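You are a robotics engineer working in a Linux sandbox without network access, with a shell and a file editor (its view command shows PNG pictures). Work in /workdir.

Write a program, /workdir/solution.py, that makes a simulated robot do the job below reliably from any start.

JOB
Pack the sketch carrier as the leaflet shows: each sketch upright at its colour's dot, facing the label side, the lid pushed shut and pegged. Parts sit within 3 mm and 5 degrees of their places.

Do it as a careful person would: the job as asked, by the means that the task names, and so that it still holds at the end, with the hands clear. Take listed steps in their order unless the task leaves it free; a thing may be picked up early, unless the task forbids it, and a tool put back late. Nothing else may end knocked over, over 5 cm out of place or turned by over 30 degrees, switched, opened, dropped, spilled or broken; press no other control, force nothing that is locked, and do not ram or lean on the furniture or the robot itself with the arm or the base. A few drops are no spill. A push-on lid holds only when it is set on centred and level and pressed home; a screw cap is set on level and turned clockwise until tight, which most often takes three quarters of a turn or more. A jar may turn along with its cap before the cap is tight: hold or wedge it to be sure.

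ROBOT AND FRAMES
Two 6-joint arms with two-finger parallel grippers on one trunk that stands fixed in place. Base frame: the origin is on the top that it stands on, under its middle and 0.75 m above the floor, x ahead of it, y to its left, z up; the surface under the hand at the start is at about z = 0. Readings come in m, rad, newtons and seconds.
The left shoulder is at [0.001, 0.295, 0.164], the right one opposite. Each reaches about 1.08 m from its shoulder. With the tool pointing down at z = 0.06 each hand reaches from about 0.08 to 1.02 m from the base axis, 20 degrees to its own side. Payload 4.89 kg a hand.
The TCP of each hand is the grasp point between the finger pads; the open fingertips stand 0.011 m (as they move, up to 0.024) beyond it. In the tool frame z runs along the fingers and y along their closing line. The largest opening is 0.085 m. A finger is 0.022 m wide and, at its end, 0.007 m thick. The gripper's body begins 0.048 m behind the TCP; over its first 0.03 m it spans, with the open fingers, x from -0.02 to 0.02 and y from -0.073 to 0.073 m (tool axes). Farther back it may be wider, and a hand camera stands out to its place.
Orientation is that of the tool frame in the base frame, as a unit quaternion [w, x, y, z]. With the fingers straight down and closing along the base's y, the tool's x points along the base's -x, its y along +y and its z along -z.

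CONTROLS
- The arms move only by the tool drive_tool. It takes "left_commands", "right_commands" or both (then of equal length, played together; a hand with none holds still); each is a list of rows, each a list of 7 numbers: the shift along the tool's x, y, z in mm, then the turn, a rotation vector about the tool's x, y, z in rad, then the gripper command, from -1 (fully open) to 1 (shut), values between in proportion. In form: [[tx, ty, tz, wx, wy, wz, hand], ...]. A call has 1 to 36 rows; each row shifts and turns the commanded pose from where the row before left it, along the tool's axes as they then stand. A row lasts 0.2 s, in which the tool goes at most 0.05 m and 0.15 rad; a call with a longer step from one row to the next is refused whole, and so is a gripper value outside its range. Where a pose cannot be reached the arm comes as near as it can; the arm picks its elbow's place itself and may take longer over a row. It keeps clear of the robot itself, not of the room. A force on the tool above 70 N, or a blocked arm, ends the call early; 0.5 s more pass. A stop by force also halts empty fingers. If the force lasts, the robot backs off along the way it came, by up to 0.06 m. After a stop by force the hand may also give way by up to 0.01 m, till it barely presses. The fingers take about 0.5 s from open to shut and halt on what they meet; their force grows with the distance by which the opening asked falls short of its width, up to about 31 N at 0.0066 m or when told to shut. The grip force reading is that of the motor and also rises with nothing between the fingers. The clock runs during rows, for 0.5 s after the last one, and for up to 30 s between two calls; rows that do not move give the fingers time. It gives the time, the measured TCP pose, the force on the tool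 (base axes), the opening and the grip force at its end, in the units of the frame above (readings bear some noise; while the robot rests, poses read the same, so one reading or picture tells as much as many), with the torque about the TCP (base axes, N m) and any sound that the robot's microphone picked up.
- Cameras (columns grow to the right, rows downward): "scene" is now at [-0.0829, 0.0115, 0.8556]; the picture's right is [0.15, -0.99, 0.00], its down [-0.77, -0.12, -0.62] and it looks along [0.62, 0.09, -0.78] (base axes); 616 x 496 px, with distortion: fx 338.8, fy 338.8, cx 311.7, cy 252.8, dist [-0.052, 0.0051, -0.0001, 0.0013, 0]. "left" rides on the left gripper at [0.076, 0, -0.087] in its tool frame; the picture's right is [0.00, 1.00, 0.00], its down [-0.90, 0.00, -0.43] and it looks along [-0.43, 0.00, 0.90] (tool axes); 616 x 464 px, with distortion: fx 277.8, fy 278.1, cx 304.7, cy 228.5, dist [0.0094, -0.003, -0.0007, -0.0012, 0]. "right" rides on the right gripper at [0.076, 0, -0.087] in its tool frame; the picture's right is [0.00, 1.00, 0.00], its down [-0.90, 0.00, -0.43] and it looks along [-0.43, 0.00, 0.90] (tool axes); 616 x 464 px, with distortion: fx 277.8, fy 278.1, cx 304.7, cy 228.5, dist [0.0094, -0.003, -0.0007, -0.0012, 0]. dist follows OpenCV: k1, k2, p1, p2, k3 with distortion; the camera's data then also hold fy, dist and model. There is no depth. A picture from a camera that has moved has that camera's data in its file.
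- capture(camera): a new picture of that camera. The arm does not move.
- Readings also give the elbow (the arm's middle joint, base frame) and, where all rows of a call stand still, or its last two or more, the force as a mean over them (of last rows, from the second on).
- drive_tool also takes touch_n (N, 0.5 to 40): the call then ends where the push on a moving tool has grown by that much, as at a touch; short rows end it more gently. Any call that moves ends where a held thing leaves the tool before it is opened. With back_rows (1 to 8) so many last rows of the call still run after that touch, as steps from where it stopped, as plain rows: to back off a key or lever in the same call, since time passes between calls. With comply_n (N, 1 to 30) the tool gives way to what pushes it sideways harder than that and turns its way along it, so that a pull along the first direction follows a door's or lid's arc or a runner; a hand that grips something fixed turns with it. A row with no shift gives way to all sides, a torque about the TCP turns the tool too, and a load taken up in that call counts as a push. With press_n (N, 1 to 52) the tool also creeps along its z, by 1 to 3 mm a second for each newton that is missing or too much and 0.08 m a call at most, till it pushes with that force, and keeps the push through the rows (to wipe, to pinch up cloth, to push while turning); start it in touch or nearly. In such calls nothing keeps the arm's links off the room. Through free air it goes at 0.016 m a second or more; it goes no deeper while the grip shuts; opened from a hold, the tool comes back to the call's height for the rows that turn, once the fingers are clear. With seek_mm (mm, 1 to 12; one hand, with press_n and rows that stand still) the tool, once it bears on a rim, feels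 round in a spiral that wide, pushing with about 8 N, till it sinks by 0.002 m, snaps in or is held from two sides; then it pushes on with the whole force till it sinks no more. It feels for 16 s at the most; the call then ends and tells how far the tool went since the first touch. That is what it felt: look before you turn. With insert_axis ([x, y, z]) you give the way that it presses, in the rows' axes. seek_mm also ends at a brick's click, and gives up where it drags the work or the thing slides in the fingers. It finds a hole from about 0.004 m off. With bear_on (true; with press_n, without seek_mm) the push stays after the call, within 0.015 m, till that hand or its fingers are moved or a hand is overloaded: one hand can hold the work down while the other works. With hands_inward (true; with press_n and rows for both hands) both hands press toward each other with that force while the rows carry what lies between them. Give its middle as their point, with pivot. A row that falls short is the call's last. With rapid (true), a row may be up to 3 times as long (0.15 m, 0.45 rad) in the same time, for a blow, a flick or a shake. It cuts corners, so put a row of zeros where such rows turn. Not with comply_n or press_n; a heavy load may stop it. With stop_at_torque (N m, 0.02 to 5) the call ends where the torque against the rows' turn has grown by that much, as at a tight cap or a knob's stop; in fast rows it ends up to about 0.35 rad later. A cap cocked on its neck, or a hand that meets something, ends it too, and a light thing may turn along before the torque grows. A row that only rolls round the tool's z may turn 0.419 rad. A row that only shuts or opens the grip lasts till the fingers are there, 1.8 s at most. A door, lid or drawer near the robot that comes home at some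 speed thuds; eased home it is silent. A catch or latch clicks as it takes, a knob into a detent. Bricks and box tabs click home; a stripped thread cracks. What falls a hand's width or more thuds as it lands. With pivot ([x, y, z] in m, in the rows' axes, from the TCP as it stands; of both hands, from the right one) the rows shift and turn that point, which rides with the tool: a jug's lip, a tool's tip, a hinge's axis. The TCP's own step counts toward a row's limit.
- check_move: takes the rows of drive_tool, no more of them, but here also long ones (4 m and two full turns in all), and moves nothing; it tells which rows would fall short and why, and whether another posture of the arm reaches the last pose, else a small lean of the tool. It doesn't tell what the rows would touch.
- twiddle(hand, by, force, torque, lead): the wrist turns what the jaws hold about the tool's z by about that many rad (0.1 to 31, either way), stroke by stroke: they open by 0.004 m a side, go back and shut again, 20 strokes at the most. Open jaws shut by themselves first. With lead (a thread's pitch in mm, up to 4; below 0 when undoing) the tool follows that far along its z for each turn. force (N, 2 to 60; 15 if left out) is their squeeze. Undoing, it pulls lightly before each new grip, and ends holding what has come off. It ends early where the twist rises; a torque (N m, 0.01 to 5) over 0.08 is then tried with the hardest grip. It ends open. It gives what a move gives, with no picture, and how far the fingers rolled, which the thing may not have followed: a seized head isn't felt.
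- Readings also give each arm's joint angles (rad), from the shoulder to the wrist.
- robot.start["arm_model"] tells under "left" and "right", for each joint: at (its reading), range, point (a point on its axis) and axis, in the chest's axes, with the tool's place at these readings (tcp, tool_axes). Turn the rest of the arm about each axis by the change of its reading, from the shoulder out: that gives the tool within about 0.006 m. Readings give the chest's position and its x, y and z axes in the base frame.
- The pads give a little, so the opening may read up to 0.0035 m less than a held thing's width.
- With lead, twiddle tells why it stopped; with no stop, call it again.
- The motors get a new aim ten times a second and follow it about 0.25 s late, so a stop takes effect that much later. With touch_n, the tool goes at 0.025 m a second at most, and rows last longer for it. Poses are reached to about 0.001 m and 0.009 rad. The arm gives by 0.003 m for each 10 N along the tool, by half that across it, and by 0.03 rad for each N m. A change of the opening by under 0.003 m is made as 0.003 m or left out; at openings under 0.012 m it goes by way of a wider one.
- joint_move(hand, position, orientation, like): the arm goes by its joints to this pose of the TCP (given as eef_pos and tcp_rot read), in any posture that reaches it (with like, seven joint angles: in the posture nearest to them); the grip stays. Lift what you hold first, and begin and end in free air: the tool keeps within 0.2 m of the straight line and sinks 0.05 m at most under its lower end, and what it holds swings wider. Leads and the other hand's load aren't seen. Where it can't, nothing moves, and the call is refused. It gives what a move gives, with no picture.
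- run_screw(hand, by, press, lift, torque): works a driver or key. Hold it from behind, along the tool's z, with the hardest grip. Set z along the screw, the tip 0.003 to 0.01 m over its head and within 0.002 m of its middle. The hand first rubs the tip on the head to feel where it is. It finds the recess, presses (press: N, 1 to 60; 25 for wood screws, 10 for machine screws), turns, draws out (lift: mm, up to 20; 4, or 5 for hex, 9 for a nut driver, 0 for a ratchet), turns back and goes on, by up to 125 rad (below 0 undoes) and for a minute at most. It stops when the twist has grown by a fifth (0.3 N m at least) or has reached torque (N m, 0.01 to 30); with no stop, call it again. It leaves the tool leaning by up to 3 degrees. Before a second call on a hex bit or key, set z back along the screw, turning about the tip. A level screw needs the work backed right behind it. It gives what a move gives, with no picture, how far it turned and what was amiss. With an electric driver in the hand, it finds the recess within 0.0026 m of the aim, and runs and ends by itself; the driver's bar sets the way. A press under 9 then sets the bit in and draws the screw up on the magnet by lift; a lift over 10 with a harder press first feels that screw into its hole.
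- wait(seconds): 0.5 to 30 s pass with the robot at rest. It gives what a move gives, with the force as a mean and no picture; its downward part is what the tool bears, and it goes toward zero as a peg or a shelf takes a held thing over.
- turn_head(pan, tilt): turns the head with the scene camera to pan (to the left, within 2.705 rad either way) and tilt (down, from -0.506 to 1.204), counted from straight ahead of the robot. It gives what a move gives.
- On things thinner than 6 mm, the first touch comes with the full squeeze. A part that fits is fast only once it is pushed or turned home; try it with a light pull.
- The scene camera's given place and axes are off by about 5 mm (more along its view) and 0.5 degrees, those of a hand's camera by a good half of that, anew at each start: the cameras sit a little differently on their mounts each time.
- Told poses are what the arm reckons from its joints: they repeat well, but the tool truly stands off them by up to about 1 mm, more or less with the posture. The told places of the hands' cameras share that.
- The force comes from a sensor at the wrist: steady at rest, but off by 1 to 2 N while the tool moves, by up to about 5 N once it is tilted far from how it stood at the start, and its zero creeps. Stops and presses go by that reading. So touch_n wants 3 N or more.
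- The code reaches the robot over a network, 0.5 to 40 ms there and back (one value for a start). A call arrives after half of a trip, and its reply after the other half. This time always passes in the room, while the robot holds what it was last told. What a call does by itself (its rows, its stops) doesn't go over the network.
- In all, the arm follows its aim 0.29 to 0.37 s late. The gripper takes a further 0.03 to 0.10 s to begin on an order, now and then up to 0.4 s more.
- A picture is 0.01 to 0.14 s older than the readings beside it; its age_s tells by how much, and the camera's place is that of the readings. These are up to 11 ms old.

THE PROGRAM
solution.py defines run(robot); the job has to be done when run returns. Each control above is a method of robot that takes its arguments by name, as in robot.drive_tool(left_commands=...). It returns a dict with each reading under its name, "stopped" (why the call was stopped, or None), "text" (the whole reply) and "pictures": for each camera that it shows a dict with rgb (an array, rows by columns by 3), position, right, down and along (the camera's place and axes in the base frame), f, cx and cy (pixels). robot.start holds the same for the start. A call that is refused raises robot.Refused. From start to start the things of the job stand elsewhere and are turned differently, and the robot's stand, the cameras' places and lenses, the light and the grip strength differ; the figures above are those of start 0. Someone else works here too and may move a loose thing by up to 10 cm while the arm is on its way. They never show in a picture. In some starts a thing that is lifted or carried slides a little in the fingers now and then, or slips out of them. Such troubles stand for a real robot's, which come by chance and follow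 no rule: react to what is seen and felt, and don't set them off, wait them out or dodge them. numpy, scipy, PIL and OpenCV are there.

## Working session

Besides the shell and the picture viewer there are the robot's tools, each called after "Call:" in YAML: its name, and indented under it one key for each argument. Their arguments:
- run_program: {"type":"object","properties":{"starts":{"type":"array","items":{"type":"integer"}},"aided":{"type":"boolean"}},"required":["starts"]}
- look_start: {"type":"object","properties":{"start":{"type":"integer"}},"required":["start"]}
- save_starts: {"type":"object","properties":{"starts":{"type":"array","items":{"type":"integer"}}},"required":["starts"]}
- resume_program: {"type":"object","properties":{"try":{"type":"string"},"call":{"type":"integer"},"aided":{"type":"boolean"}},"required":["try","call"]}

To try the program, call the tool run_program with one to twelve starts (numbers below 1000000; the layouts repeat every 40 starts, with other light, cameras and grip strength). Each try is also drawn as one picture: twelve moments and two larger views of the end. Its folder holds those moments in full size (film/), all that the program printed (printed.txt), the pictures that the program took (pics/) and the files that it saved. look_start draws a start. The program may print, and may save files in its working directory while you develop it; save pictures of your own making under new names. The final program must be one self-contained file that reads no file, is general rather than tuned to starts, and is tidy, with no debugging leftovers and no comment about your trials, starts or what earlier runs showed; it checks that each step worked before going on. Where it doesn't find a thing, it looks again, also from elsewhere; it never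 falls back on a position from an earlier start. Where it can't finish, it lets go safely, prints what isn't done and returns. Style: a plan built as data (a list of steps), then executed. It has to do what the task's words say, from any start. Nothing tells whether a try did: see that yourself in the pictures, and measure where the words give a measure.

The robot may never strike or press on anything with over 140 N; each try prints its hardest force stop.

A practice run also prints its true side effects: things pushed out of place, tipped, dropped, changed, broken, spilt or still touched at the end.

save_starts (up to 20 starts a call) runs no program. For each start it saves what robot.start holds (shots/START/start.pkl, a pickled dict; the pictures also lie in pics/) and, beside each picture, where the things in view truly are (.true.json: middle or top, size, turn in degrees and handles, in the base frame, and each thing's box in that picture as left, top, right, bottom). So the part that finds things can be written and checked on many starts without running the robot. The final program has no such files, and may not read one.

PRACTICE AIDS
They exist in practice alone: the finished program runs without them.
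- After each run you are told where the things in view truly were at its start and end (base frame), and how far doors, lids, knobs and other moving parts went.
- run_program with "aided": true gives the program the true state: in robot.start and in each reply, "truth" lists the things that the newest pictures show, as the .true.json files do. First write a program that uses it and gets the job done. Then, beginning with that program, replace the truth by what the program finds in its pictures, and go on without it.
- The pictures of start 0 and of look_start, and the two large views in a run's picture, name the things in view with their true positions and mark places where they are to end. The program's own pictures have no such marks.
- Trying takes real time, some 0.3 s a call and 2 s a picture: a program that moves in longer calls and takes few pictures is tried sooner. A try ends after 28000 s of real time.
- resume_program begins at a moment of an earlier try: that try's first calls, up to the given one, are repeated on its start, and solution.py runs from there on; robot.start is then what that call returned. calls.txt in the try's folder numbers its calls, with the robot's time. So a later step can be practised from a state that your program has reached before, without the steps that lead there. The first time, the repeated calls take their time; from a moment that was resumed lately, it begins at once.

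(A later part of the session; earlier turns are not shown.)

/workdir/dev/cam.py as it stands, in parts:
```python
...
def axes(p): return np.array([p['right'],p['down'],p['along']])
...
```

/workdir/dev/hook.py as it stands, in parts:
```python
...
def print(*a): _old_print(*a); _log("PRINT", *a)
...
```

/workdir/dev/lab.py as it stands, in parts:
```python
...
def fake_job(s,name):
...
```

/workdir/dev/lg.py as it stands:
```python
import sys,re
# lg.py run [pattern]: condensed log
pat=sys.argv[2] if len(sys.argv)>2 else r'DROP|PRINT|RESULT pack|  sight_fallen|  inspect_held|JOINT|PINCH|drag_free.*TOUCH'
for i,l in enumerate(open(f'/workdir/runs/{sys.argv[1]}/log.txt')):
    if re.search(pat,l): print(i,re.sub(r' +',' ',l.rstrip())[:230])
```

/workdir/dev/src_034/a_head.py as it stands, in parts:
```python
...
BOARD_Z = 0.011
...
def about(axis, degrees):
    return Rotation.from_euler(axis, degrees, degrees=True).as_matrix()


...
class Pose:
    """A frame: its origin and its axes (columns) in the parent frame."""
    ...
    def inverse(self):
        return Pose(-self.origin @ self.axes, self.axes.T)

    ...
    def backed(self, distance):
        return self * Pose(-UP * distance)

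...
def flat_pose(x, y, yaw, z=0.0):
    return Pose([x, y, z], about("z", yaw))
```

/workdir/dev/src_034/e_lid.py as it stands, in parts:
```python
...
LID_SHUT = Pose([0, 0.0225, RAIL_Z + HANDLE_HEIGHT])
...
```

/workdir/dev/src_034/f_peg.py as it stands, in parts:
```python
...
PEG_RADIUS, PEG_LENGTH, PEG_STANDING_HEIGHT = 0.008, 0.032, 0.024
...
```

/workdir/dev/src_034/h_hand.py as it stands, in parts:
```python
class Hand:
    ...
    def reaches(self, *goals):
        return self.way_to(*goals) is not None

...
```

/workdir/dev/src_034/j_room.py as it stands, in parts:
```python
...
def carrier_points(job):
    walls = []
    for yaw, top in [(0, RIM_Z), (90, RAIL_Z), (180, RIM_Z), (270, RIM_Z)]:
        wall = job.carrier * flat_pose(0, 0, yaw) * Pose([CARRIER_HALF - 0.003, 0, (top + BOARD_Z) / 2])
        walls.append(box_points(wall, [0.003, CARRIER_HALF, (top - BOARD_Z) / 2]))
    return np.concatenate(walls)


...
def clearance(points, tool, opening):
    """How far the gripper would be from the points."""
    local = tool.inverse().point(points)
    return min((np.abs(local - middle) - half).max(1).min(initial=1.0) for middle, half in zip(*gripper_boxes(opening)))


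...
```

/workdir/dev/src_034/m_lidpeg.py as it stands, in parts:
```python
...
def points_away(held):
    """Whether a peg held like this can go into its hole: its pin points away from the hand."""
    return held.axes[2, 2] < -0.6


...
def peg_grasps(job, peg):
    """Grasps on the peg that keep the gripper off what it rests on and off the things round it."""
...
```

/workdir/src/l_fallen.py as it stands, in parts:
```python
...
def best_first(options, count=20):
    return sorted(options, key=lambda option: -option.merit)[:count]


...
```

```bash
cd /workdir; cat src/d_sketch.py src/g_arm.py src/h_hand.py
```

```text
# ---------------------------------------------------------------- finding the sketches
# A sketch's frame has its origin in its middle, x out of the painted face and z to the picture's top.

SKETCH_HALF = np.array([SKETCH_THICKNESS, SKETCH_LENGTH, SKETCH_HEIGHT]) / 2
FACE_CELL, FACE_ROWS = 0.002, 30
PLAIN = 0.045


def lowest_z(sketch):
    return sketch.origin[2] - np.abs(sketch.axes[2]) @ SKETCH_HALF


def sketch_edges(eye):
    return box_edges(SKETCH_HALF, eye, 0.005)


def edges_above_stand(eye):
    points, directions = sketch_edges(eye)
    shown = (np.abs(points[:, 1]) > 0.042) | (points[:, 2] > 0)
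    return points[shown], directions[shown]


def sketch_quads(view, name, bridge):
    for outline, area in blobs(view.painted(COLOURS[name].paint), 120, bridge)[:30]:
        quad = largest_quad(outline)
        if quad is not None and cv2.contourArea(quad) > 0.75 * area and area > 0.5 * cv2.contourArea(outline):
            yield quad


def facing_camera(view, origin, normal, top):
    normal = normal * np.sign(normal @ (view.pose.origin - origin))
    return Pose(origin, np.c_[normal, np.cross(top, normal), top])


def loose_guesses(view, quad):
    """The poses, in any attitude near the table, in which a sketch would fill the quad."""
    size = cv2.arcLength(quad, True) / 4
    for miss, face in rectangle_poses(view, quad, SKETCH_HALF[1], SKETCH_HALF[2])[:3]:
        distance = np.linalg.norm(face.origin - view.pose.origin)
        if miss < 1.5 + 0.1 * size and abs(face.origin[2] - 0.06) < 0.07 + 0.12 * distance:
            yield facing_camera(view, face.origin, face.axes[:, 2], face.axes[:, 1] * np.sign(face.axes[2, 1] + 1e-9))


def standing_guesses(view, quad):
    """The poses of a sketch that stands on the board with a side of the quad as its top edge."""
    corners = view.onto(quad, BOARD_Z + SKETCH_HEIGHT)
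    for a, b in zip(corners, np.roll(corners, 1, 0)):
        if abs(np.linalg.norm(a - b) - SKETCH_LENGTH) < 0.025:
            pose = facing_camera(view, (a + b) / 2 - UP * SKETCH_HALF[2], unit(np.cross(a - b, UP)), UP)
            if pose.axes[:, 0] @ (corners.mean(0) - a) > 0:
                yield pose


def lying_guesses(view, quad):
    """The poses of a sketch that lies on the board with a side of the quad as a long edge."""
    corners = view.onto(quad, BOARD_Z)
    for first in (0, 1):
        along = unit(corners[first] - corners[first + 1] + corners[first - 1] - corners[first - 2])
        yield facing_camera(view, corners.mean(0), UP, np.cross(along, UP))


def corner_miss(view, quad, sketch):
    """How far a sketch's corners would show from the quad's, as a share of the quad's size."""
    corners = view.project(sketch.point(SKETCH_HALF * [[0, y, z] for y in (-1, 1) for z in (-1, 1)]))
    return np.linalg.norm(corners[:, None] - quad, axis=2).min(1).mean() / (cv2.arcLength(quad, True) / 4)


def spot_sketch(view, name):
    """Rough places of the patches in a picture from afar that could be this sketch, the likeliest first."""
    spots = []
    for quad in sketch_quads(view, name, 5):
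        guesses = [*standing_guesses(view, quad), *lying_guesses(view, quad)]
        misses = [corner_miss(view, quad, guess) - 0.05 * guess.axes[2, 2] for guess in guesses]
        spots.append((min(misses), guesses[np.argmin(misses)].origin))
    return [place for miss, place in sorted(spots, key=lambda spot: spot[0]) if miss < 0.3]


def find_sketch(view, name, near):
    """The pose of a sketch that shows from close by, x toward the camera; or None."""
    starts = []
    for quad in itertools.chain(sketch_quads(view, name, 5), sketch_quads(view, name, 17)):
        starts += [(pose, edges_above_stand, [0.005, 0.005, 0, 0, 0.03, 0.05], 0.12)
                   for pose in standing_guesses(view, quad)]
        starts += [(pose, sketch_edges, [0.005] * 3 + [0.1] * 3, 0.0) for pose in loose_guesses(view, quad)]
    mask = view.painted(COLOURS[name].paint).astype(np.float32)
    best, best_score = None, 0.62
    for guess, edges, freedom, credit in starts:
        if np.linalg.norm(guess.origin - near) > 0.16:
            continue
        for depth in (0, -SKETCH_THICKNESS):
            pose, share = fit_edges(view, guess.nudged([depth, 0, 0, 0, 0, 0]), edges, freedom, (7, 4, 2.5, 1.5))
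            cover = view.sample(view.project(face_points(view, pose)), mask).mean()
            if share + credit > best_score and lowest_z(pose) > -0.008 and cover > 0.3:
                best, best_score = pose, share + credit
    return best


def face_points(view, sketch):
    """A grid of points on the face that the camera sees, the frame's top first."""
    side = np.sign(sketch.inverse().point(view.pose.origin)[0])
    across, down = np.meshgrid(np.arange(-29, 30) * FACE_CELL, np.arange(-21, 22) * FACE_CELL)
    return sketch.point(np.stack([np.full_like(down, side * SKETCH_HALF[0]), side * across, -down], -1))


def face_image(view, sketch):
    """The face that the camera sees, as far down as a stand leaves it free."""
    return logged(view.sample(view.project(face_points(view, sketch)[:FACE_ROWS]), view.softened))


def detail_of(face):
    """How busy a face is; a sketch's back stays under PLAIN."""
    detail = cv2.GaussianBlur(face, (0, 0), 1) - cv2.GaussianBlur(face, (0, 0), 4)
    return np.percentile(np.abs(detail).max(2), 80)


def relief(image, blur):
    """An image without its finest grain and its broad shading."""
    return cv2.GaussianBlur(image, (0, 0), blur) - cv2.GaussianBlur(image, (0, 0), 5 * blur)


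def face_guesses(view, face, middle, reach):
    """The level poses within reach of middle in which the picture is most like a painted face."""
    wanted, matches = relief(face, 1.6)[4:-2:2, 4:-4:2], []
    for yaw, z in itertools.product(range(0, 360, 10), (0.022, RIM_Z)):
        frame = Pose(middle, about("z", yaw) @ about("x", 180)).at_height(z)
        patch, points = view.patch(frame, reach + 0.06, reach + 0.06, 2 * FACE_CELL, view.softened)
        _, likeness, _, (column, row) = cv2.minMaxLoc(cv2.matchTemplate(relief(logged(patch), 0.8), wanted, cv2.TM_CCOEFF_NORMED))
        origin = points[row, column] + frame.axes @ [25 * FACE_CELL, 17 * FACE_CELL, 0]
        matches.append((likeness, facing_camera(view, origin, UP, -frame.axes[:, 1])))
    return [pose for _, pose in sorted(matches, key=lambda match: -match[0])[:4]]


def face_pattern(image, face, blur):
    """An image's relief as a unit vector, cut off where it is far stronger than that of the painted face."""
    values = np.tanh(relief(image, blur) / (1.5 * relief(face, blur).std())).ravel()
    return values / (np.linalg.norm(values) + 1e-6)


def face_likeness(image, face):
    return face_pattern(image, face, 1.2) @ face_pattern(face, face, 1.2)


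def fit_face(view, face, guess, freedom):
    """Moves a pose till the picture shows the painted face there; also tells how alike the two are (1 at best)."""
    for blur in (3, 1.5, 0.8):
        wanted = face_pattern(face, face, blur)

        def misses(change):
            seen = face_image(view, guess.nudged((change - 1) * freedom))
            return np.r_[face_pattern(seen, face, blur) - wanted, 0.01 * (change - 1)]

        fit = least_squares(misses, np.ones(6), diff_step=0.05, max_nfev=8)
        guess = guess.nudged((fit.x - 1) * freedom)
    return guess, 1 - fit.cost


def ways_up(sketch):
    return [sketch, sketch * Pose(np.zeros(3), about("x", 180))]


def fit_painted_side(view, face, guess):
    """The pose of a sketch whose painted face shows, whichever way up the guess has it, and how sure that is."""
    freedom = np.array([0.02, 0.004, 0.004, 0.08, 0.15, 0.15])
    pose, likeness = max((fit_face(view, face, way, freedom) for way in ways_up(guess)), key=lambda fit: fit[1])
    pose, share = fit_edges(view, pose, sketch_edges, [0.003] * 3 + [0.05] * 3)
    return pose, min(likeness, (likeness + share) / 2)


def fit_plain_side(view, name, guess):
    """The pose of a sketch whose back shows, and how sure that is."""
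    pose, share = fit_edges(view, guess.nudged([-SKETCH_HALF[0], 0, 0, 0, 0, 0]), sketch_edges, [0.005] * 3 + [0.1] * 3, (7, 4, 2.5, 1.5))
    cover = view.sample(view.project(face_points(view, pose)), view.painted(COLOURS[name].paint).astype(np.float32)).mean()
    return pose * flat_pose(0, 0, 180), share * cover * (detail_of(face_image(view, pose)) < 1.5 * PLAIN)


def find_fallen(view, name, face, near, reach, guesses=()):
    """The pose of a sketch that lies or leans within reach of a point, and how sure that is; its top is open if its back shows."""
    guesses = [*guesses, *face_guesses(view, face, near, reach)]
    for quad in itertools.chain(sketch_quads(view, name, 5), sketch_quads(view, name, 17)):
        guesses += loose_guesses(view, quad)
    fits = [(None, 0.0)]
    for guess in guesses:
        if np.linalg.norm((guess.origin - near)[:2]) < 1.5 * reach:
            guess = facing_camera(view, guess.origin, guess.axes[:, 0], guess.axes[:, 2])
            fits += [fit_plain_side(view, name, guess)]
            fits += [fit_painted_side(view, face, guess)] if detail_of(face_image(view, guess)) > PLAIN else []
    return max((fit for fit in fits if fit[0] is None or -0.01 < lowest_z(fit[0]) < RIM_Z + 0.03), key=lambda fit: fit[1])


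def find_held(view, face, guess):
    """The pose of a sketch near a guess and in its plane, if its painted face shows; or None."""
    guess = facing_camera(view, guess.origin, guess.axes[:, 0], guess.axes[:, 2])
    starts = [guess.nudged([0, y, z, turn, 0, 0]) for y, z, turn in [(0, 0, 0), *np.r_[np.eye(3), -np.eye(3)] * [0.008, 0.008, 0.17]]]
    fits = [fit_edges(view, start, sketch_edges, [0.0005, 0.005, 0.005, 0.1, 0, 0], (7, 4, 2.5, 1.5)) for start in starts]
    pose, share = max(fits, key=lambda fit: fit[1])
    likeness = [face_likeness(face_image(view, way), face) for way in ways_up(pose)]
    return ways_up(pose)[np.argmax(likeness)] if share > 0.35 and max(likeness) > max(0.5, min(likeness) + 0.2) else None


def edge_shows(view, sketch):
    """Whether a thin strip shows where a sketch in this pose would have its top edge."""
    image = view.patch(sketch * Pose([0, 0.015, SKETCH_HALF[2]]), 0.006, 0.035, 0.0005)[0]
    contrast = np.minimum(*(np.linalg.norm(image[:, 8:17] - image[:, 8 + aside:17 + aside], axis=2) for aside in (-8, 8)))
    return np.mean(contrast.max(1) > 18) > 0.8


def strip_steps(view, pixel, half_width, kind):
    """Rows near a pixel where a strip down the picture begins (1), ends (-1) or changes (0), and how clearly."""
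    rows = np.arange(-32, 32.1, 0.25)
    places = np.stack(np.meshgrid(pixel[0] + np.arange(-12, 12.1, 0.5), pixel[1] + rows), -1)
    image = cv2.GaussianBlur(logged(view.sample(places)), (0, 0), sigmaX=1, sigmaY=2)
    middle, *sides = (image[:, 17 + aside:32 + aside] for aside in (0, -2 * half_width, 2 * half_width))
    if kind == 0:
        change = np.linalg.norm(middle[12:] - middle[:-12], axis=2) - np.minimum(*(np.linalg.norm(side[12:] - side[:-12], axis=2) for side in sides))
    else:
        shows = np.minimum(*(np.linalg.norm(middle - side, axis=2) for side in sides))
        change = kind * (shows[12:] - shows[:-12]) - np.minimum(shows[12:], shows[:-12]) / 2
    change = change.max(1, keepdims=True)
    return [(pixel[1] + rows[row + 6], change[row, 0]) for row, _ in peaks(change, 0.03, 4, 15)]


def held_sketch(view, expected):
    """The pose of a sketch between the fingers, which may have slid or turned in its own plane.

    The hand's camera looks along it; three of its corners show as steps in a strip down the picture.
    """
    side = np.sign(expected.inverse().point(view.pose.origin)[1])
    corners = SKETCH_HALF * [[0, side, -1], [0, side, 1], [0, -side, 1]]
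    pixels = view.project(expected.point(corners))
    at_grip = Pose([0, 0, SKETCH_HALF[2] - 0.008])

    def moved(values):
        return expected * at_grip.nudged(np.r_[0, values * [0.0015, 0.004, 0.012], 0, 0]) * at_grip.inverse()

    slopes = np.array([view.project(moved(values).point(corners))[:, 1] - pixels[:, 1] for values in np.eye(3)]).T
    steps = [strip_steps(view, *corner) + [(np.nan, 0.0)] for corner in zip(pixels, (4, 7, 4), (1, 0, -1))]
    fits = []
    for choice in itertools.product(*steps):
        rows, clearness = np.array(choice).T
        seen = np.isfinite(rows)
        terms, wanted = np.r_[slopes[seen] / 0.6, np.eye(3)], np.r_[(rows - pixels[:, 1])[seen] / 0.6, np.zeros(3)]
        values = np.linalg.lstsq(terms, wanted, rcond=None)[0]
        fits.append((np.sum(4 * np.tanh(clearness / 0.15)) - np.log1p((terms @ values - wanted) ** 2).sum(), values))
    return moved(max(fits, key=lambda fit: fit[0])[1])
# ---------------------------------------------------------------- the arms

class Trouble(Exception):
    """A step has gone wrong; another go at it may put that right."""


class Unseen(Trouble):
    """A thing isn't where it was looked for."""


def pointing(yaw, tilt=0.0):
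    """Fingers down with the camera looking toward yaw, and the wrist leaning that way by tilt."""
    return about("z", yaw) @ about("y", tilt) @ FINGERS_DOWN


def ways(start, goal, step):
    """The rows' poses for a straight move: turning the short way round, then the long way."""
    turn = turn_of(start.axes.T @ goal.axes)
    angle, shift = np.linalg.norm(turn), goal.origin - start.origin
    for share in [1] if angle < 0.3 else [1, 1 - 2 * np.pi / angle]:
        count = max(1, int(np.ceil(max(np.linalg.norm(shift) / step, abs(share) * angle / min(0.13, 6 * step)))))
        yield [Pose(start.origin + shift * part, start.axes @ turned(turn * share * part)) for part in np.arange(1, count + 1) / count]


class Arm:
    """An arm's kinematics, to tell beforehand whether it can follow a way."""

    def __init__(self, reply, side):
        model = reply["arm_model"][side]
        chest = Pose(reply["chest position"], np.array(reply["chest axes"]).T)
        self.used = np.array([low < high for low, high in model["range"]])
        self.rest = np.array(model["at"])[self.used]
        self.limits = np.array(model["range"])[self.used]
        self.points = chest.point(model["point"])[self.used]
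        self.axes = unit(np.array(model["axis"])[self.used] @ chest.axes.T)
        self.tool = chest * Pose(model["tcp"], Rotation.from_matrix(np.array(model["tool_axes"]).T).as_matrix())
        self.leaflet_x = np.inf

    def posture(self, joints):
        """The tool's pose, and a point on and the direction of each joint's axis."""
        carried, points, axes = Pose(np.zeros(3)), [], []
        for point, axis, turn in zip(self.points, self.axes, turned(self.axes * (joints - self.rest)[:, None])):
            points.append(carried.point(point))
            axes.append(carried.axes @ axis)
            carried = carried * Pose(point - turn @ point, turn)
        return carried * self.tool, np.array(points), np.array(axes)

    def clears_leaflet(self, points, axes):
        """Whether the upper arm stays above the leaflet, which stands between the shoulders from leaflet_x on."""
        upper_arm = points[2] - points[1]
        x, y, z = np.linspace(points[1], points[2] - axes[1] * (upper_arm @ axes[1]), 30).T
        return not np.any((x > self.leaflet_x) & (np.abs(y) < 0.22) & (z < 0.34))

    def solve(self, pose, joints):
        """The joint angles for a pose near the given ones, or None."""
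        for _ in range(10):
            tool, points, axes = self.posture(joints)
            miss = np.r_[pose.origin - tool.origin, turn_of(pose.axes @ tool.axes.T)]
            if np.abs(miss).max() < 0.001:
                within = (joints > self.limits[:, 0] + 0.04) & (joints < self.limits[:, 1] - 0.04)
                return joints if within.all() and self.clears_leaflet(points, axes) else None
            slopes = np.c_[np.cross(axes, tool.origin - points), axes].T
            joints = joints + slopes.T @ np.linalg.solve(slopes @ slopes.T + 1e-5 * np.eye(6), miss)
        return None

    def route(self, start, joints, goals, step):
        """The poses, row by row, from start through the goals, each turn taken the way round that the wrist allows."""
        path = []
        for goal in goals:
            for leg in ways(path[-1] if path else start, goal, step):
                end = joints
                for pose in leg:
                    end = None if end is None else self.solve(pose, end)
                if end is not None:
                    break
            else:
                return None
            path, joints = path + leg, end
        return path


class Hand:
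    """Moves one hand and reads its sensors."""

    TRAVEL_Z = 0.24

    def __init__(self, robot, side):
        self.robot, self.side, self.reply = robot, side, robot.start
        self.arm = Arm(robot.start, side)
        self.outward = 1 if side == "left" else -1
        self.rest = Pose([0.36, 0.34 * self.outward, 0.38], pointing(-90))
        self.mount = np.zeros(7)
        self.aim = self.pose
        self.camera = self.pose.inverse() * View(robot.start["pictures"][side]).told
        self.opening = 0.085
        self.picked_at = None
        self.travel_z = self.TRAVEL_Z
        self.first_joints = self.read("joint angles")

    def read(self, name):
        return np.array(self.reply[f"{self.side}_{name}"])

    @property
    def pose(self):
        return Pose(self.read("eef_pos"), Rotation.from_quat(np.roll(self.read("tcp_rot"), -1)).as_matrix()).raised(self.mount[6])

    @property
    def gap(self):
        return float(self.read("finger_gap"))

    def remount(self, mount):
        self.aim, self.mount = self.aim.raised(mount[6] - self.mount[6]), mount

    def route(self, goals, step=0.045):
        return self.arm.route(self.aim, self.read("joint angles")[self.arm.used], goals, step)

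    def rows(self, path):
        steps = [a.inverse() * b for a, b in zip([self.aim, *path], path)]
        return np.array([[*(1000 * row.origin), *turn_of(row.axes), 1 - 2 * self.opening / 0.085] for row in steps])

    def can_follow(self, *goals):
        """Whether the joints allow a way through the goals on which the robot keeps clear of itself."""
        path = self.route(goals)
        if path is None:
            return False
        rows = self.rows(path[::-1][::1 + len(path) // 36][::-1])
        return "fall short" not in self.robot.check_move(**{f"{self.side}_commands": rows.tolist()})["text"]

    def move(self, *goals, step=0.045, opening=None, still=0, touch=None):
        """Goes straight through the goals, step by step; tells whether a touch of that many newtons ended it."""
        path = self.route(goals, step)
        if path is None:
            raise Trouble(f"the {self.side} hand cannot reach there")
        self.opening = self.opening if opening is None else opening
        end = path[-1] if path else self.aim
        rows = self.rows(path + [end] * still)
        guard = {} if touch is None else {"touch_n": touch}
        for first in range(0, len(rows), 36):
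            self.reply = self.robot.drive_tool(**{f"{self.side}_commands": rows[first:first + 36].tolist()}, **guard)
            if self.reply["stopped"]:
                return self.stopped(self.reply["stopped"])
        return self.arrived(end, touch is None and np.linalg.norm(rows[:, :3], axis=1).sum() > 15)

    def stopped(self, reason):
        self.aim = self.pose
        if "left the tool" in reason:
            raise Trouble(f"it slipped out of the {self.side} hand")
        if "as much as was asked" not in reason:
            raise Trouble(reason)
        return True

    def arrived(self, goal, freely):
        """Keeps track of the commanded pose, which the robot doesn't tell, and which free moves reveal."""
        miss = goal.inverse() * self.pose
        if np.linalg.norm(miss.origin) > 0.012 or np.linalg.norm(turn_of(miss.axes)) > 0.1:
            self.aim = self.pose
            raise Trouble(f"the {self.side} hand fell short")
        self.aim = goal.nudged(np.r_[0.5 * miss.origin, 0.3 * turn_of(miss.axes)]) if freely else goal
        return False

    def way_to(self, goal, *beyond):
        """The corners of a way to the goal that passes above everything on the board and can go on from there; or None."""
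        start, end = (pose.at_height(max(pose.origin[2], self.travel_z)) for pose in (self.aim, goal))
        level = max(start.origin[2], end.origin[2])
        leaning_out = [Pose(pose.origin, about("x", -25 * self.outward) @ pose.axes) for pose in (start, end)]
        ways_over = [[start.at_height(level), end.at_height(level), goal], [start, end, goal], [start, self.rest, end, goal], [*leaning_out, goal]]
        if np.linalg.norm((goal.origin - self.aim.origin)[:2]) < 0.02 and np.linalg.norm(turn_of(goal.axes.T @ self.aim.axes)) < 0.2:
            ways_over = [[goal]]
        return next((way for way in ways_over if self.can_follow(*way, *beyond)), None)

    def reaches(self, *goals):
        return self.way_to(*goals) is not None

    def travel(self, goal, *beyond, **options):
        way = self.way_to(goal, *beyond)
        if way is None:
            raise Trouble(f"the {self.side} hand cannot reach there")
        self.move(*way, **options)

    def park(self):
        if np.linalg.norm(self.aim.origin - self.rest.origin) < 0.01:
            return
        if self.reaches(self.rest):
            return self.travel(self.rest)
        self.move(self.aim.at_height(max(self.aim.origin[2], self.TRAVEL_Z)))
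        self.reply = self.robot.joint_move(hand=self.side, position=self.rest.origin.tolist(), like=self.first_joints.tolist(),
                                           orientation=np.roll(Rotation.from_matrix(self.rest.axes).as_quat(), 1).tolist())
        self.aim = self.pose

    def vantage(self, point, yaw, distance, tilt=0.0, above=0.0):
        """The pose from which the camera has the point in its middle, or above that by a share of the distance."""
        axes = pointing(yaw, tilt)
        return Pose(point - axes @ self.camera.point([0, -above * distance, distance]), axes)

    def facing(self, point, toward, distance):
        """A pose from which the camera, standing toward that side of the point, sees it clear of the fingers; or None."""
        toward = unit(np.array(toward, float))
        yaw, tilt = heading(toward) if toward[2] < 0.999 else 90, np.degrees(np.arccos(toward[2]))
        poses = [self.vantage(point, yaw + turn, distance, sign * tilt, 0.38) for turn, sign in ((180, -1), (0, 1))]
        return next((pose for pose in poses if self.reaches(pose)), None)

    def look(self):
        return View(self.robot.capture(camera=self.side)["pictures"][self.side], self.mount)

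    def look_from(self, pose, *beyond, **options):
        self.travel(pose, *beyond, still=2, **options)
        return self.look()

    def reach_for(self, grasp):
        """Brings the open fingers down round a thing, gently over the last stretch; gives the pose that this began at."""
        approach = grasp.backed(0.025)
        self.move(approach)
        if self.move(grasp, step=0.005, touch=6) and np.linalg.norm(self.pose.origin - grasp.origin) > 0.004:
            self.move(approach, step=0.01)
            raise Trouble("the fingers met something on their way in")
        return approach

    def take(self, grasp, width):
        """Shuts the fingers on a thing of that width."""
        approach, opening = self.reach_for(grasp), self.opening
        self.move(opening=0.0, still=4)
        if abs(self.gap - width) > 0.0022:
            self.move(opening=opening, still=3)
            self.move(approach, step=0.01)
            raise Trouble("the fingers missed it")

    def lift(self, travel_z=TRAVEL_Z):
        self.picked_at, self.travel_z = self.aim, travel_z
        self.move(self.aim.at_height(max(travel_z, self.aim.origin[2] + 0.13)), step=0.025)

    def check_grip(self):
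        if self.gap < 0.0008:
            raise Trouble(f"it slipped out of the {self.side} hand")

    def release(self, opening, rise, aside=0.0):
        """Opens only as far as asked, giving way a little to one side, and draws the fingers straight back."""
        self.picked_at, self.travel_z = None, self.TRAVEL_Z
        self.move(self.aim.shifted(aside), opening=opening, still=3)
        self.move(self.aim.backed(rise), step=0.01)

    def clear(self):
        """Sets down what the hand holds where it took it from, and goes to rest."""
        if self.picked_at is not None and self.gap > 0.0008:
            self.travel(self.picked_at.raised(0.035))
            self.move(self.picked_at.raised(-0.002), step=0.003, touch=4)
        if self.opening == 0:
            self.release(self.gap + 0.01, 0.04)
        self.park()
```

```bash
cd /workdir; cat dev/lab.py; cat dev/exp_peg.py; cat dev/common.py; cat runs/036_start64/printed.txt | tail -30; python3 dev/lg.py 036_start64 'peg|Peg' | cut -c1-200 | head -50
```

```text
from common import *
exec(''.join(open(f).read() for f in sorted(glob.glob('/workdir/src/[h-n]_*.py'))))
from types import SimpleNamespace as NS
class FakeRobot:
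    def __init__(s,start): s.start=start
    def check_move(s,**k): return {'text':''}
def fake_job(s,name):
    st=pickle.load(open(f'/workdir/shots/{s}/start.pkl','rb')); T=truth(s)
    job=Job(FakeRobot(st)); b=np.array(T['work board']['centre'])
    c=T['carrier']['centre']; job.carrier=flat_pose(c[0]+0.003,c[1],0)
    for n,(x,y) in dict(blue=(-99,-270),pink=(11,-270),orange=(121,-270),yellow=(-99,305),green=(11,305),purple=(121,305)).items():
        job.stands[n]=Pose([b[0]+x/1000,b[1]+y/1000,0.056])
    job.packed=set(list(COLOURS)[:list(COLOURS).index(name)])
    l=T['lid']; job.lid=flat_pose(l['centre'][0],l['centre'][1],l['yaw']-90,0.035)*Pose([0,0.02,0])
    for h in (job.left,job.right):
        path=h.route([h.rest]); j=h.read('joint angles')[h.arm.used]
        for p in path: j=h.arm.solve(p,j)
        full=h.read('joint angles'); full[h.arm.used]=j; h.reply=dict(h.reply); h.reply[f'{h.side}_joint angles']=full; h.aim=h.rest
    job.use=lambda h:h
    return job
LAND=[(int(r.split('start')[1]),n,turned_up(Pose(c,a))) for r,n,c,a in pickle.load(open('land.pkl','rb'))]
def synth(s,n,c,yaw,tilt):
    LAND.append((s,n,turned_up(Pose(np.array(c)/1000,about('z',yaw-90)@about('y',tilt)))))
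for a in [(2,'yellow',(500,166,15),90,86),(2,'purple',(457,152,15),90,94),(6,'pink',(498,-164,22),93,103),(6,'yellow',(548,170,12.5),88,90),(6,'green',(503,284,23),91,78),
          (13,'orange',(632,-113,26),94,109),(23,'pink',(566,-267,23),90,76),(23,'green',(528,93,12.5),73,90),(23,'orange',(654,-294,23),90,104),(27,'yellow',(551,196,15),89,86),
          (1,'purple',(581,234,16),97,86),(3,'green',(479,161,12.5),91,90),(3,'yellow',(508,318,21),90,79),(23,'green',(548,138,12.5),90,90),(2,'green',(451,246,12.5),93,90),(6,'yellow',(559,150,14),90,87),
          (2,'yellow',(493,191,15),91,87),(12,'purple',(625,355,23),91,104),(23,'yellow',(519,236,28),88,70),(23,'blue',(575,-242,23),85,75),(2,'pink',(574,-159,22),89,76)]: synth(*a)
def options(job,sk,ob):
    ps=[p for p in best_first(pinches(job,sk,ob)) if can_pinch(job.hand_for(p.pose.backed(0.2).origin),p)]
    return ps
if __name__=='__main__':
  for s,n,sk in LAND:
    job=fake_job(s,n); ob=obstacle_points(job,n,sk.origin); t0=time.time()
    ps=options(job,sk,ob); ts=[] if ps else best_first(tiltings(job,sk,ob))
    print(s,n,np.round((sk.origin-job.carrier.origin)*1000),'n',np.round(sk.axes[:,0]*100),'pinch',len(ps),ps and f'{ps[0].merit*1000:.1f} open {ps[0].opening*1000:.0f}','tilt',len(ts),ts and f'{ts[0].merit*1000:.1f} open {ts[0].pinches[0].opening*1000:.0f}',f'{time.time()-t0:.1f}s')

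GOES = 5
SEED, ROUNDS = 1, 5
def _old_run(robot):
    robot.start["pictures"] = {c: robot.r.capture(camera=c)["pictures"][c] for c in ("left", "right")}
    job = Job(robot)
    for step in PLAN[:3]: carry_out(job, step)
    c = job.carrier.origin
    for n, (x, y) in zip(["blue", "pink", "orange", "yellow", "green", "purple"], [(x, y) for y in (-0.22, 0.355) for x in (-0.074, 0.036, 0.146)]):
        job.stands[n] = Pose([c[0] + x, c[1] + y, 0.056]); job.packed.add(n)
    job.lid = job.carrier * LID_SHUT
    rng = np.random.default_rng(SEED)
    for k in range(ROUNDS + 1):
        t0 = job.right.reply["clock"]
        ok = carry_out(job, PLAN[-2]); print("RESULT peg", k, ok, round(job.right.reply["clock"] - t0))
        if not ok or k == ROUNDS: return
        h = job.use(job.right); job.tried.clear()
        g = (job.carrier * PEG_HOME) * Pose(UP * PEG_DEPTH, pointing(90))
        h.travel(g.backed(0.04), opening=0.03); h.take(g, 0.016); h.lift()
        p = job.carrier.origin + [rng.uniform(0.10, 0.15), rng.uniform(-0.15, 0.0), 0]
        if k == 3: p = job.carrier.origin + [0.01, -0.03, 0]
        h.travel(Pose(p, pointing(90, rng.uniform(-12, 12))).at_height(0.2 if k == 3 else 0.12))
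        h.move(h.aim.raised(0.05), step=0.025, opening=0.03); h.picked_at = None
        _log("DROP"); h.park()
import sys,pickle,time,glob,json,os
exec(''.join(open(f).read() for f in sorted(glob.glob('/workdir/src/[a-g]_*.py'))))
np.set_printoptions(suppress=True,precision=2,linewidth=220)
MOUNTS=pickle.load(open('/workdir/dev/mounts.pkl','rb'))
RUNS=['011_start1','011_start2','011_start3','011_start6','011_start8','011_start10','011_start12','011_start21']
def tdict(l): return {t['name'].replace(' sea sketch','').replace('sketch carrier ','').replace('sketch ','').replace('sliding ','').replace('locking ',''):t for t in l or []}
def truth(s):
    T={}
    for f in glob.glob(f'/workdir/shots/{s}/pics/*.true.json'):
        d=json.load(open(f)); d=d if isinstance(d,list) else d.get('things',d.get('truth'))
        T.update(tdict(d))
    return T
def shot(s,cam): return View(pickle.load(open(f'/workdir/shots/{s}/start.pkl','rb'))['pictures'][cam])
def pic(r,n,h=None):
    p=pickle.load(open(f'/workdir/runs/{r}/{n}.pkl','rb'))
    v=View(p,MOUNTS[r,h]) if h else View(p); v.p=p
    return v,tdict(p['truth'])
def mont(ims,cols,f='/workdir/dev/m.png',scale=1):
    ims=[np.clip(i,0,255).astype(np.uint8) for i in ims]; ims=[i if i.ndim==3 else np.dstack([i]*3) for i in ims]
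    H=max(i.shape[0] for i in ims); W=max(i.shape[1] for i in ims)
    ims=[np.pad(i,((0,H-i.shape[0]),(0,W-i.shape[1]),(0,0))) for i in ims]
    ims+=[np.zeros_like(ims[0])]*(-len(ims)%cols)
    im=np.vstack([np.hstack(ims[i:i+cols]) for i in range(0,len(ims),cols)])
    cv2.imwrite(f,cv2.resize(im,None,fx=scale,fy=scale,interpolation=cv2.INTER_CUBIC if scale>1 else cv2.INTER_AREA)[:,:,::-1])
def rp(run,n):
    p=pickle.load(open(f'/workdir/runs/{run}/p{n:03d}.pkl','rb'))
    v=View(p,p['mount']) if 'mount' in p else View(p); v.p=p
    return v,tdict(p['truth'])
def logpics(run,pat):
    import re
    return [int(l.split()[1]) for l in open(f'/workdir/runs/{run}/log.txt') if l.startswith('   PIC') and re.search(pat,l.split('TRUTH')[0])]
peg the lid: it slipped out of the right hand
peg the lid: it can't be laid down
peg the lid: it can't be laid down
peg the lid: it can't be laid down
peg the lid: it can't be laid down
peg the lid: it slipped out of the right hand
peg the lid: it can't be laid down
peg the lid: it can't be laid down
peg the lid: it can't be laid down
Not done: peg the lid; take the hands away
261 ===== peg the lid
262  340.6 l peg_spots/peg_hand/park [360. 340. 380.] e[-0.1 -0.2 -1.9] r[-0.1 -0.1 -0.2] F[ 0.4 -0.5 -0.6] gap40.3
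263  347.8 r take_peg/locate_peg/peg_spots [701. -42.7 300. ] e[-0.1 -0.9 -0.2] r[-0.4 -0.1 -0.3] F[-0.1 -0.1 0.3] gap29.7
264  PIC 48 right take_peg/locate_peg/peg_spots TRUTH
265  find_peg ['[660.3 -71.9 35. ] a[ 0. 0. 100.]']
266  350.7 r take_peg/locate_peg/sight_peg [ 660.6 -107.4 183.7] e[ 0.6 -0.7 -0.3] r[ 0.1 0.1 -0.3] F[ 0. -0.3 0.9] gap29.7
267  PIC 49 right take_peg/locate_peg/sight_peg TRUTH
268  find_peg ['[660.4 -71.6 35. ] a[ 0. 0. 100.]']
269  355.6 r take_peg/locate_peg/sight_peg [625. -72. 183.7] e[ 0. -0.3 0.1] r[-0.3 -0.2 -0.1] F[-0.2 -0.1 0.4] gap29.7
270  PIC 50 right take_peg/locate_peg/sight_peg TRUTH
271  find_peg ['[660.6 -71.7 35. ] a[ 0. 0. 100.]']
272  sight_peg [660.4 -71.7 35.3] a[ 0. 0. 100.]
273  364.4 r peg_lid/take_peg/locate_peg [660.5 -75.2 152.8] e[0.3 0. 0. ] r[-0.2 -0. 0.1] F[ 0. -0.1 0.4] gap25.5
274  PIC 51 right peg_lid/take_peg/locate_peg TRUTH
275  peg_shows True
276  locate_peg right merit 28.9 open 26 axis [ 0. 0. -100.] held [-3.5 -0. 17.5] back [ -0. -0. 100.]
277  365.5 r take_peg/take/reach_for [660.5 -75.2 77.8] e[-0.1 0. 0. ] r[-0.1 0.1 0.1] F[ 0. -0.3 0.4] gap25.5
278  367.4 r take_peg/take/reach_for [660.5 -75.2 52.8] e[-0.1 -0.2 -0.2] r[-0.2 -0. 0.1] F[0.3 0. 0.6] gap25.5
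279  369.1 r peg_lid/take_peg/take [660.5 -75.2 52.8] e[-0.1 -0.2 -0.1] r[-0.2 -0. 0.1] F[ 0.2 -0.2 0.7] gap16.1
280  371.2 r peg_lid/take_peg/lift [660.5 -75.2 240. ] e[-0. -0.2 -0. ] r[-0.2 -0. 0.1] F[-0.4 -0.2 0.4] gap0.0 stopped in row 8 (right hand): the held thing left the tool; the commanded pose is now t
281 PRINT peg the lid: it slipped out of the right hand
285  388.2 r peg_lid/peg_is_home/watch_carrier [570.4 110.7 210. ] e[0.7 0. 1. ] r[-0.1 -0.1 -0.1] F[ 0.2 -0.3 0.4] gap10.1
286  PIC 52 right peg_lid/peg_is_home/watch_carrier TRUTH
288  peg_shows False
289  391.1 r take_peg/locate_peg/peg_spots [701.8 -43.7 300. ] e[ 0.2 -1.3 0.2] r[ 0.2 0.1 -0.3] F[-0.4 -0.4 0.4] gap30.1
290  PIC 53 right take_peg/locate_peg/peg_spots TRUTH
291  find_peg ['[709.7 -86.4 19. ] a[-99.3 11.5 0. ]']
292  394.0 r take_peg/locate_peg/sight_peg [ 710.1 -121.8 167.7] e[-0.1 -0.3 0.6] r[ 0.2 0. -0. ] F[-0.1 -0.2 0.5] gap30.1
293  PIC 54 right take_peg/locate_peg/sight_peg TRUTH
294  find_peg ['[710. -87.3 19. ] a[-99.7 8.3 0. ]']
295  398.9 r take_peg/locate_peg/sight_peg [674.5 -87.6 167.7] e[ 0.2 -0.3 -0.1] r[ 0.1 -0.2 0.1] F[-0.2 -0.4 0.4] gap30.1
296  PIC 55 right take_peg/locate_peg/sight_peg TRUTH
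297  find_peg ['[710.6 -87.6 19. ] a[-98.9 14.7 0. ]']
298  sight_peg [710.3 -87.4 19. ] a[-99.2 12.4 0. ]
299  409.7 r peg_lid/take_peg/locate_peg [710.3 -87.4 136.5] e[0.3 0.4 0.3] r[-0.1 -0.2 -0.2] F[-0.2 0.1 0.3] gap25.9
300  PIC 56 right peg_lid/take_peg/locate_peg TRUTH
301  peg_shows True
302  locate_peg right merit 9.7 open 26 axis [-100. 0. -0.] held [ 0. 0. 17.5] back [ -0. -0. 100.]
303  410.9 r take_peg/take/reach_for [710.3 -87.4 61.5] e[-0.6 0.4 -0.3] r[-0.1 -0.1 -0.2] F[-0.3 -0.2 0.3] gap25.9
304  412.6 r take_peg/take/reach_for [710.3 -87.4 36.5] e[ 0.6 -0.1 0.2] r[-0.1 -0.2 -0.2] F[-0.2 -0.1 0.6] gap25.9
305  414.4 r peg_lid/take_peg/take [710.3 -87.4 36.5] e[ 0.6 -0.2 0.1] r[ 0.5 -0. -0.2] F[ 0. -0.2 0.4] gap16.1
306  416.9 r peg_lid/take_peg/lift [710.3 -87.4 240. ] e[ 0.6 -1.2 -0.3] r[ 0.5 -0. -0.2] F[-0.2 -0.3 -0.1] gap16.1
307 PRINT peg the lid: it can't be laid down
313  442.6 r peg_lid/peg_is_home/watch_carrier [571.1 109.7 210. ] e[0.4 0.4 0.6] r[0. 0. 0.1] F[ 0.1 -0.2 0.5] gap26.2
314  PIC 57 right peg_lid/peg_is_home/watch_carrier TRUTH
316  peg_shows False
317  445.4 r take_peg/locate_peg/peg_spots [701.6 -44. 300. ] e[-0.3 0.4 -0.3] r[-0.2 0. 0.2] F[-0.3 -0.3 0.4] gap30.4
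318  PIC 58 right take_peg/locate_peg/peg_spots TRUTH
319  find_peg ['[710.7 -83.5 19. ] a[-98.4 17.9 0. ]']
320  448.2 r take_peg/locate_peg/sight_peg [ 711.1 -118.9 167.7] e[-0.6 -0.1 0.2] r[ 0.2 0. -0. ] F[-0.3 -0.2 0.4] gap30.4
```

```bash
cd /workdir; cat dev/hook.py 2>/dev/null | head -80; cat dev/build.py; tail -5 runs/036_start64/calls.txt; ls runs | tail -15
```

```text
# ======== dev hook
import pickle, sys, traceback
np.set_printoptions(suppress=True, precision=1, linewidth=250)
_LOG = open("log.txt", "w")
_N = [0]; _T = {}
_old_print = print
def _log(*a): _old_print(*a, file=_LOG, flush=True)
def print(*a): _old_print(*a); _log("PRINT", *a)
def _short(n): return n.replace(' sea sketch','').replace('sketch carrier ','').replace('sketch ','').replace('sliding ','').replace('locking ','')
def _who():
    names = [f.name for f in traceback.extract_stack()[:-2]]
    return "/".join([n for n in names[names.index("carry_out") + 1:] if n not in ("travel", "look_from", "_move", "<genexpr>", "new", "take_fallen", "carry_out", "pack_sketch", "take_sketch", "look", "use", "capture")][-3:]) if "carry_out" in names else ""
def _pp(p): return f"{p.origin*1000} y{p.yaw:.1f} t{np.degrees(np.arcsin(p.axes[2,0])):.1f},{np.degrees(np.arcsin(p.axes[2,1])):.1f}" if p is not None else None
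_old_move = Hand.move
def _move(self, *goals, **k):
    try:
        return _old_move(self, *goals, **k)
    finally:
        r = self.reply; g = goals[-1] if goals else self.aim
        st = (r["stopped"] or "")
        st = "TOUCH" if "as much as was asked" in st else st[:90]
        _log(f"{r['clock']:6.1f} {self.side[0]} {_who()} {g.origin*1000} e{(self.pose.origin-g.origin)*1000} r{np.degrees(turn_of(self.pose.axes@g.axes.T))} F{self.read('ft_force')} gap{self.gap*1000:.1f} {st} {r.get('heard') or ''}")
Hand.move = _move
class _Spy:
    def __init__(self, robot): self.r = robot; self.start = robot.start; self.Refused = robot.Refused; self.job = None
    def __getattr__(self, n): return getattr(self.r, n)
    def check_move(self, **k):
        r = self.r.check_move(**k)
        if "fall short" in r["text"]: _log("      CHECK", _who(), r["text"][:150])
        return r
    def joint_move(self, **k):
        _log("      JOINT_MOVE"); return self.r.joint_move(**k)
    def capture(self, camera):
        r = self.r.capture(camera=camera); p = dict(r["pictures"][camera]); _N[0] += 1
        p["rgb"] = np.array(p["rgb"]); p["truth"] = r.get("truth")
        if camera != "scene":
            h = getattr(self.job, camera); p["mount"] = h.mount; p["tcp"] = (h.pose.origin, h.pose.axes)
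        pickle.dump(p, open(f"p{_N[0]:03d}.pkl", "wb"))
        now = {_short(t["name"]): t for t in p["truth"] or []}
        changed = [f"{n} {np.array(t['centre'])*1000} y{t.get('yaw')} t{t.get('tilt')}" for n, t in now.items() if n in list(COLOURS) + ["lid", "peg", "carrier", "leaflet"] and (n not in _T or (_T[n]["centre"], _T[n].get("yaw"), _T[n].get("tilt")) != (t["centre"], t.get("yaw"), t.get("tilt")))]
        _T.update(now)
        _log(f"   PIC {_N[0]} {camera} {_who()} TRUTH", "; ".join(changed))
        return r
def _wrap(name, show):
    old = globals()[name]
    def new(*a, **k):
        r = old(*a, **k); _log("     ", name, show(r, *a)); return r
    globals()[name] = new
_wrap("fit_carrier", lambda r, v, d: f"{len(d)} {_pp(r)}")
_wrap("find_sketch", lambda r, *a: _pp(r))
_wrap("find_fallen", lambda r, *a: f"{r[1]:.2f} {_pp(r[0])} " + (f"n{r[0].axes[:,0]*100} top{r[0].axes[:,2]*100}" if r[0] else ""))
_wrap("sight_fallen", lambda r, *a: _pp(r))
_wrap("inspect_held", lambda r, j, h, n, g: f"{r.origin*1000} top{r.axes[:,2]*100} guess {g.origin*1000} {g.axes[:,2]*100}")
_wrap("held_sketch", lambda r, v, e: f"{_pp(r)} d{(r.origin-e.origin)*1000}")
_wrap("find_lid", lambda r, *a: _pp(r))
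_wrap("find_lid_in_groove", lambda r, v, c: r and _pp(c.inverse() * r))
_wrap("find_peg", lambda r, *a: [f"{p.origin*1000} a{p.axes[:,2]*100}" for p, _ in r])
_wrap("peg_shows", lambda r, *a: r)
_wrap("sight_peg", lambda r, *a: r and f"{r.origin*1000} a{r.axes[:,2]*100}")
_wrap("locate_peg", lambda r, *a: f"{r[0].side} merit {r[1].merit*1000:.1f} open {r[1].opening*1000:.0f} axis {r[1].held.axes[:,2]*100} held {r[1].held.origin*1000} back {-r[1].pose.axes[:,2]*100}")
_wrap("edge_shows", lambda r, *a: r)
_wrap("spot_sketch", lambda r, v, n: n + " " + " | ".join(str(p*1000) for p in r))
_wrap("fit_mount", lambda r, *a: f"{r[0]*1000} {_pp(r[1])} {r[2]:.2f}")
_old_init = Job.__init__
def _init(self, robot): _old_init(self, robot); robot.job = self
Job.__init__ = _init
_old_carry = carry_out
def carry_out(job, step):
    _log("=====", step.what); return _old_carry(job, step)
_old_run = run
def run(robot):
    _old_run(_Spy(robot))
_wrap("held_lid", lambda r, v, e: f"d{(e.inverse()*r).origin*1000}")
_oe = edge_shows
def edge_shows(view, sketch):
    image = view.patch(sketch * Pose([0, 0.015, SKETCH_HALF[2]]), 0.006, 0.035, 0.0005)[0]
    contrast = np.minimum(*(np.linalg.norm(image[:, 8:17] - image[:, 8 + aside:17 + aside], axis=2) for aside in (-8, 8)))
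    _log("      edge contrast %.0f" % np.percentile(contrast.max(1), 20)); return _oe(view, sketch)
import sys,glob
s=''.join(open(f).read() for f in sorted(glob.glob('/workdir/src/[a-z]_*.py')))
for extra in sys.argv[1:]: s+=open(f'/workdir/dev/{extra}.py').read()
compile(s,'solution.py','exec')
open('/workdir/solution.py','w').write(s); print(len(s.splitlines()),'lines')
538 787.4 s drive_tool
539 789.1 s drive_tool
540 789.1 s check_move
541 789.2 s check_move
542 795.5 s drive_tool
035_start2
035_start5
035_start6
036_start39
036_start41
036_start44
036_start47
036_start49
036_start53
036_start61
036_start62
036_start63
036_start64
036_start70
036_start78
```

```bash
cd /workdir/dev; sed -n 306,314p ../runs/036_start64/log.txt | cut -c1-170; cat > t1.py <<'E'
from lab import *
job=fake_job(24,'purple'); job.packed.add('purple'); job.carrier=flat_pose(0.5715,0.0345,-1); job.lid=job.carrier*LID_SHUT
for h in (job.left,job.right): h.arm.leaflet_x=job.carrier.origin[0]-0.3
peg=Pose([0.7103,-0.0874,0.019],about('z',173)@about('y',90))
h=job.right
gs=best_first(peg_grasps(job,peg),100)
for g in gs[:12]: print(f'{g.merit*1000:.1f}',g.held.axes[:,2],-g.pose.axes[:,2],g.pose.yaw,h.reaches(g.pose.backed(0.1),g.pose))
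print([ (f'{g.merit*1000:.1f}',h.reaches(g.pose.backed(0.1),g.pose)) for g in gs if points_away(g.held)][:10])
grasp=gs[0]
place = job.carrier.origin + [0.02, 0.14 * h.outward, BOARD_Z + PEG_RADIUS]
for yaw in 90 * h.outward + np.array([0, 20, -20, 40, -40]):
    rolled = [Pose(place, about("z", yaw) @ about("y", 90) @ about("z", roll)) * grasp.held.inverse() for roll in range(0, 360, 3)]
    pose = min(rolled, key=lambda pose: pose.axes[2, 2])
    print(yaw,pose.origin,pose.yaw,clearance(carrier_points(job), pose, grasp.opening),h.reaches(pose))
E
python3 t1.py
```

```text
 414.4 r peg_lid/take_peg/take [710.3 -87.4  36.5] e[ 0.6 -0.2  0.1] r[ 0.5 -0.  -0.2] F[ 0.  -0.2  0.4] gap16.1  
 416.9 r peg_lid/take_peg/lift [710.3 -87.4 240. ] e[ 0.6 -1.2 -0.3] r[ 0.5 -0.  -0.2] F[-0.2 -0.3 -0.1] gap16.1  
PRINT peg the lid: it can't be laid down
 418.5 r clear_hands/clear [710.3 -87.4  71.5] e[-0.4  0.3  0.1] r[-0.  -0.1  0.2] F[-0.3 -0.4  0. ] gap16.1  
 421.8 r clear_hands/clear [710.3 -87.4  34.5] e[0.5 0.4 2.2] r[-0.  -0.1  0.2] F[ 0.1 -0.3  3.2] gap16.1  
 423.4 r clear_hands/clear/release [710.3 -87.4  34.5] e[-0.1  0.4  1.2] r[-0.  -0.1  0.2] F[ 0.6 -0.2  1.3] gap26.2  
 425.1 r clear_hands/clear/release [710.3 -87.4  74.5] e[-0.2  0.   0.9] r[-0.  -0.1  0.2] F[ 0.  -0.2  0.2] gap26.2  
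 435.4 r clear_hands/clear/park [ 360. -340.  380.] e[ 1.1 -0.5  1. ] r[-0.   0.3  0.2] F[ 0.1 -0.1  0. ] gap26.2  
 442.6 r peg_lid/peg_is_home/watch_carrier [571.1 109.7 210. ] e[0.4 0.4 0.6] r[0.  0.  0.1] F[ 0.1 -0.2  0.5] gap26.2  
9.7 [-1.  0. -0.] [-0. -0.  1.] -7.000000000000004 True
8.5 [-0.  1. -0.] [-0. -0.  1.] -97.00000000000001 True
7.9 [-1.  0. -0.] [-0. -0.  1.] -7.000000000000004 True
7.9 [-1.  0. -0.] [-0. -0.  1.] -7.000000000000004 True
7.6 [ 0. -1. -0.] [-0. -0.  1.] 83.00000000000003 True
6.7 [-0.  1. -0.] [-0. -0.  1.] -97.00000000000001 True
6.7 [-0.  1. -0.] [-0. -0.  1.] -97.00000000000001 True
6.3 [-1.  0. -0.] [0.03 0.26 0.97] -7.000000000000004 True
6.2 [-1.  0. -0.] [-0. -0.  1.] -7.000000000000004 True
6.2 [-1.  0. -0.] [-0. -0.  1.] -7.000000000000004 True
5.9 [ 0. -1. -0.] [-0. -0.  1.] 83.00000000000003 True
5.9 [ 0. -1. -0.] [-0. -0.  1.] 83.00000000000003 True
[]
-90 [ 0.59 -0.11  0.04] 90.00000000000001 -0.008499999999999987 True
-70 [ 0.59 -0.11  0.04] 110.0 -0.008499999999999973 True
-110 [ 0.59 -0.11  0.04] 70.00000000000001 -0.008499999999999987 True
-50 [ 0.59 -0.11  0.04] 130.0 -0.008499999999999987 True
-130 [ 0.59 -0.11  0.04] 50.00000000000001 -0.008499999999999987 True
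```

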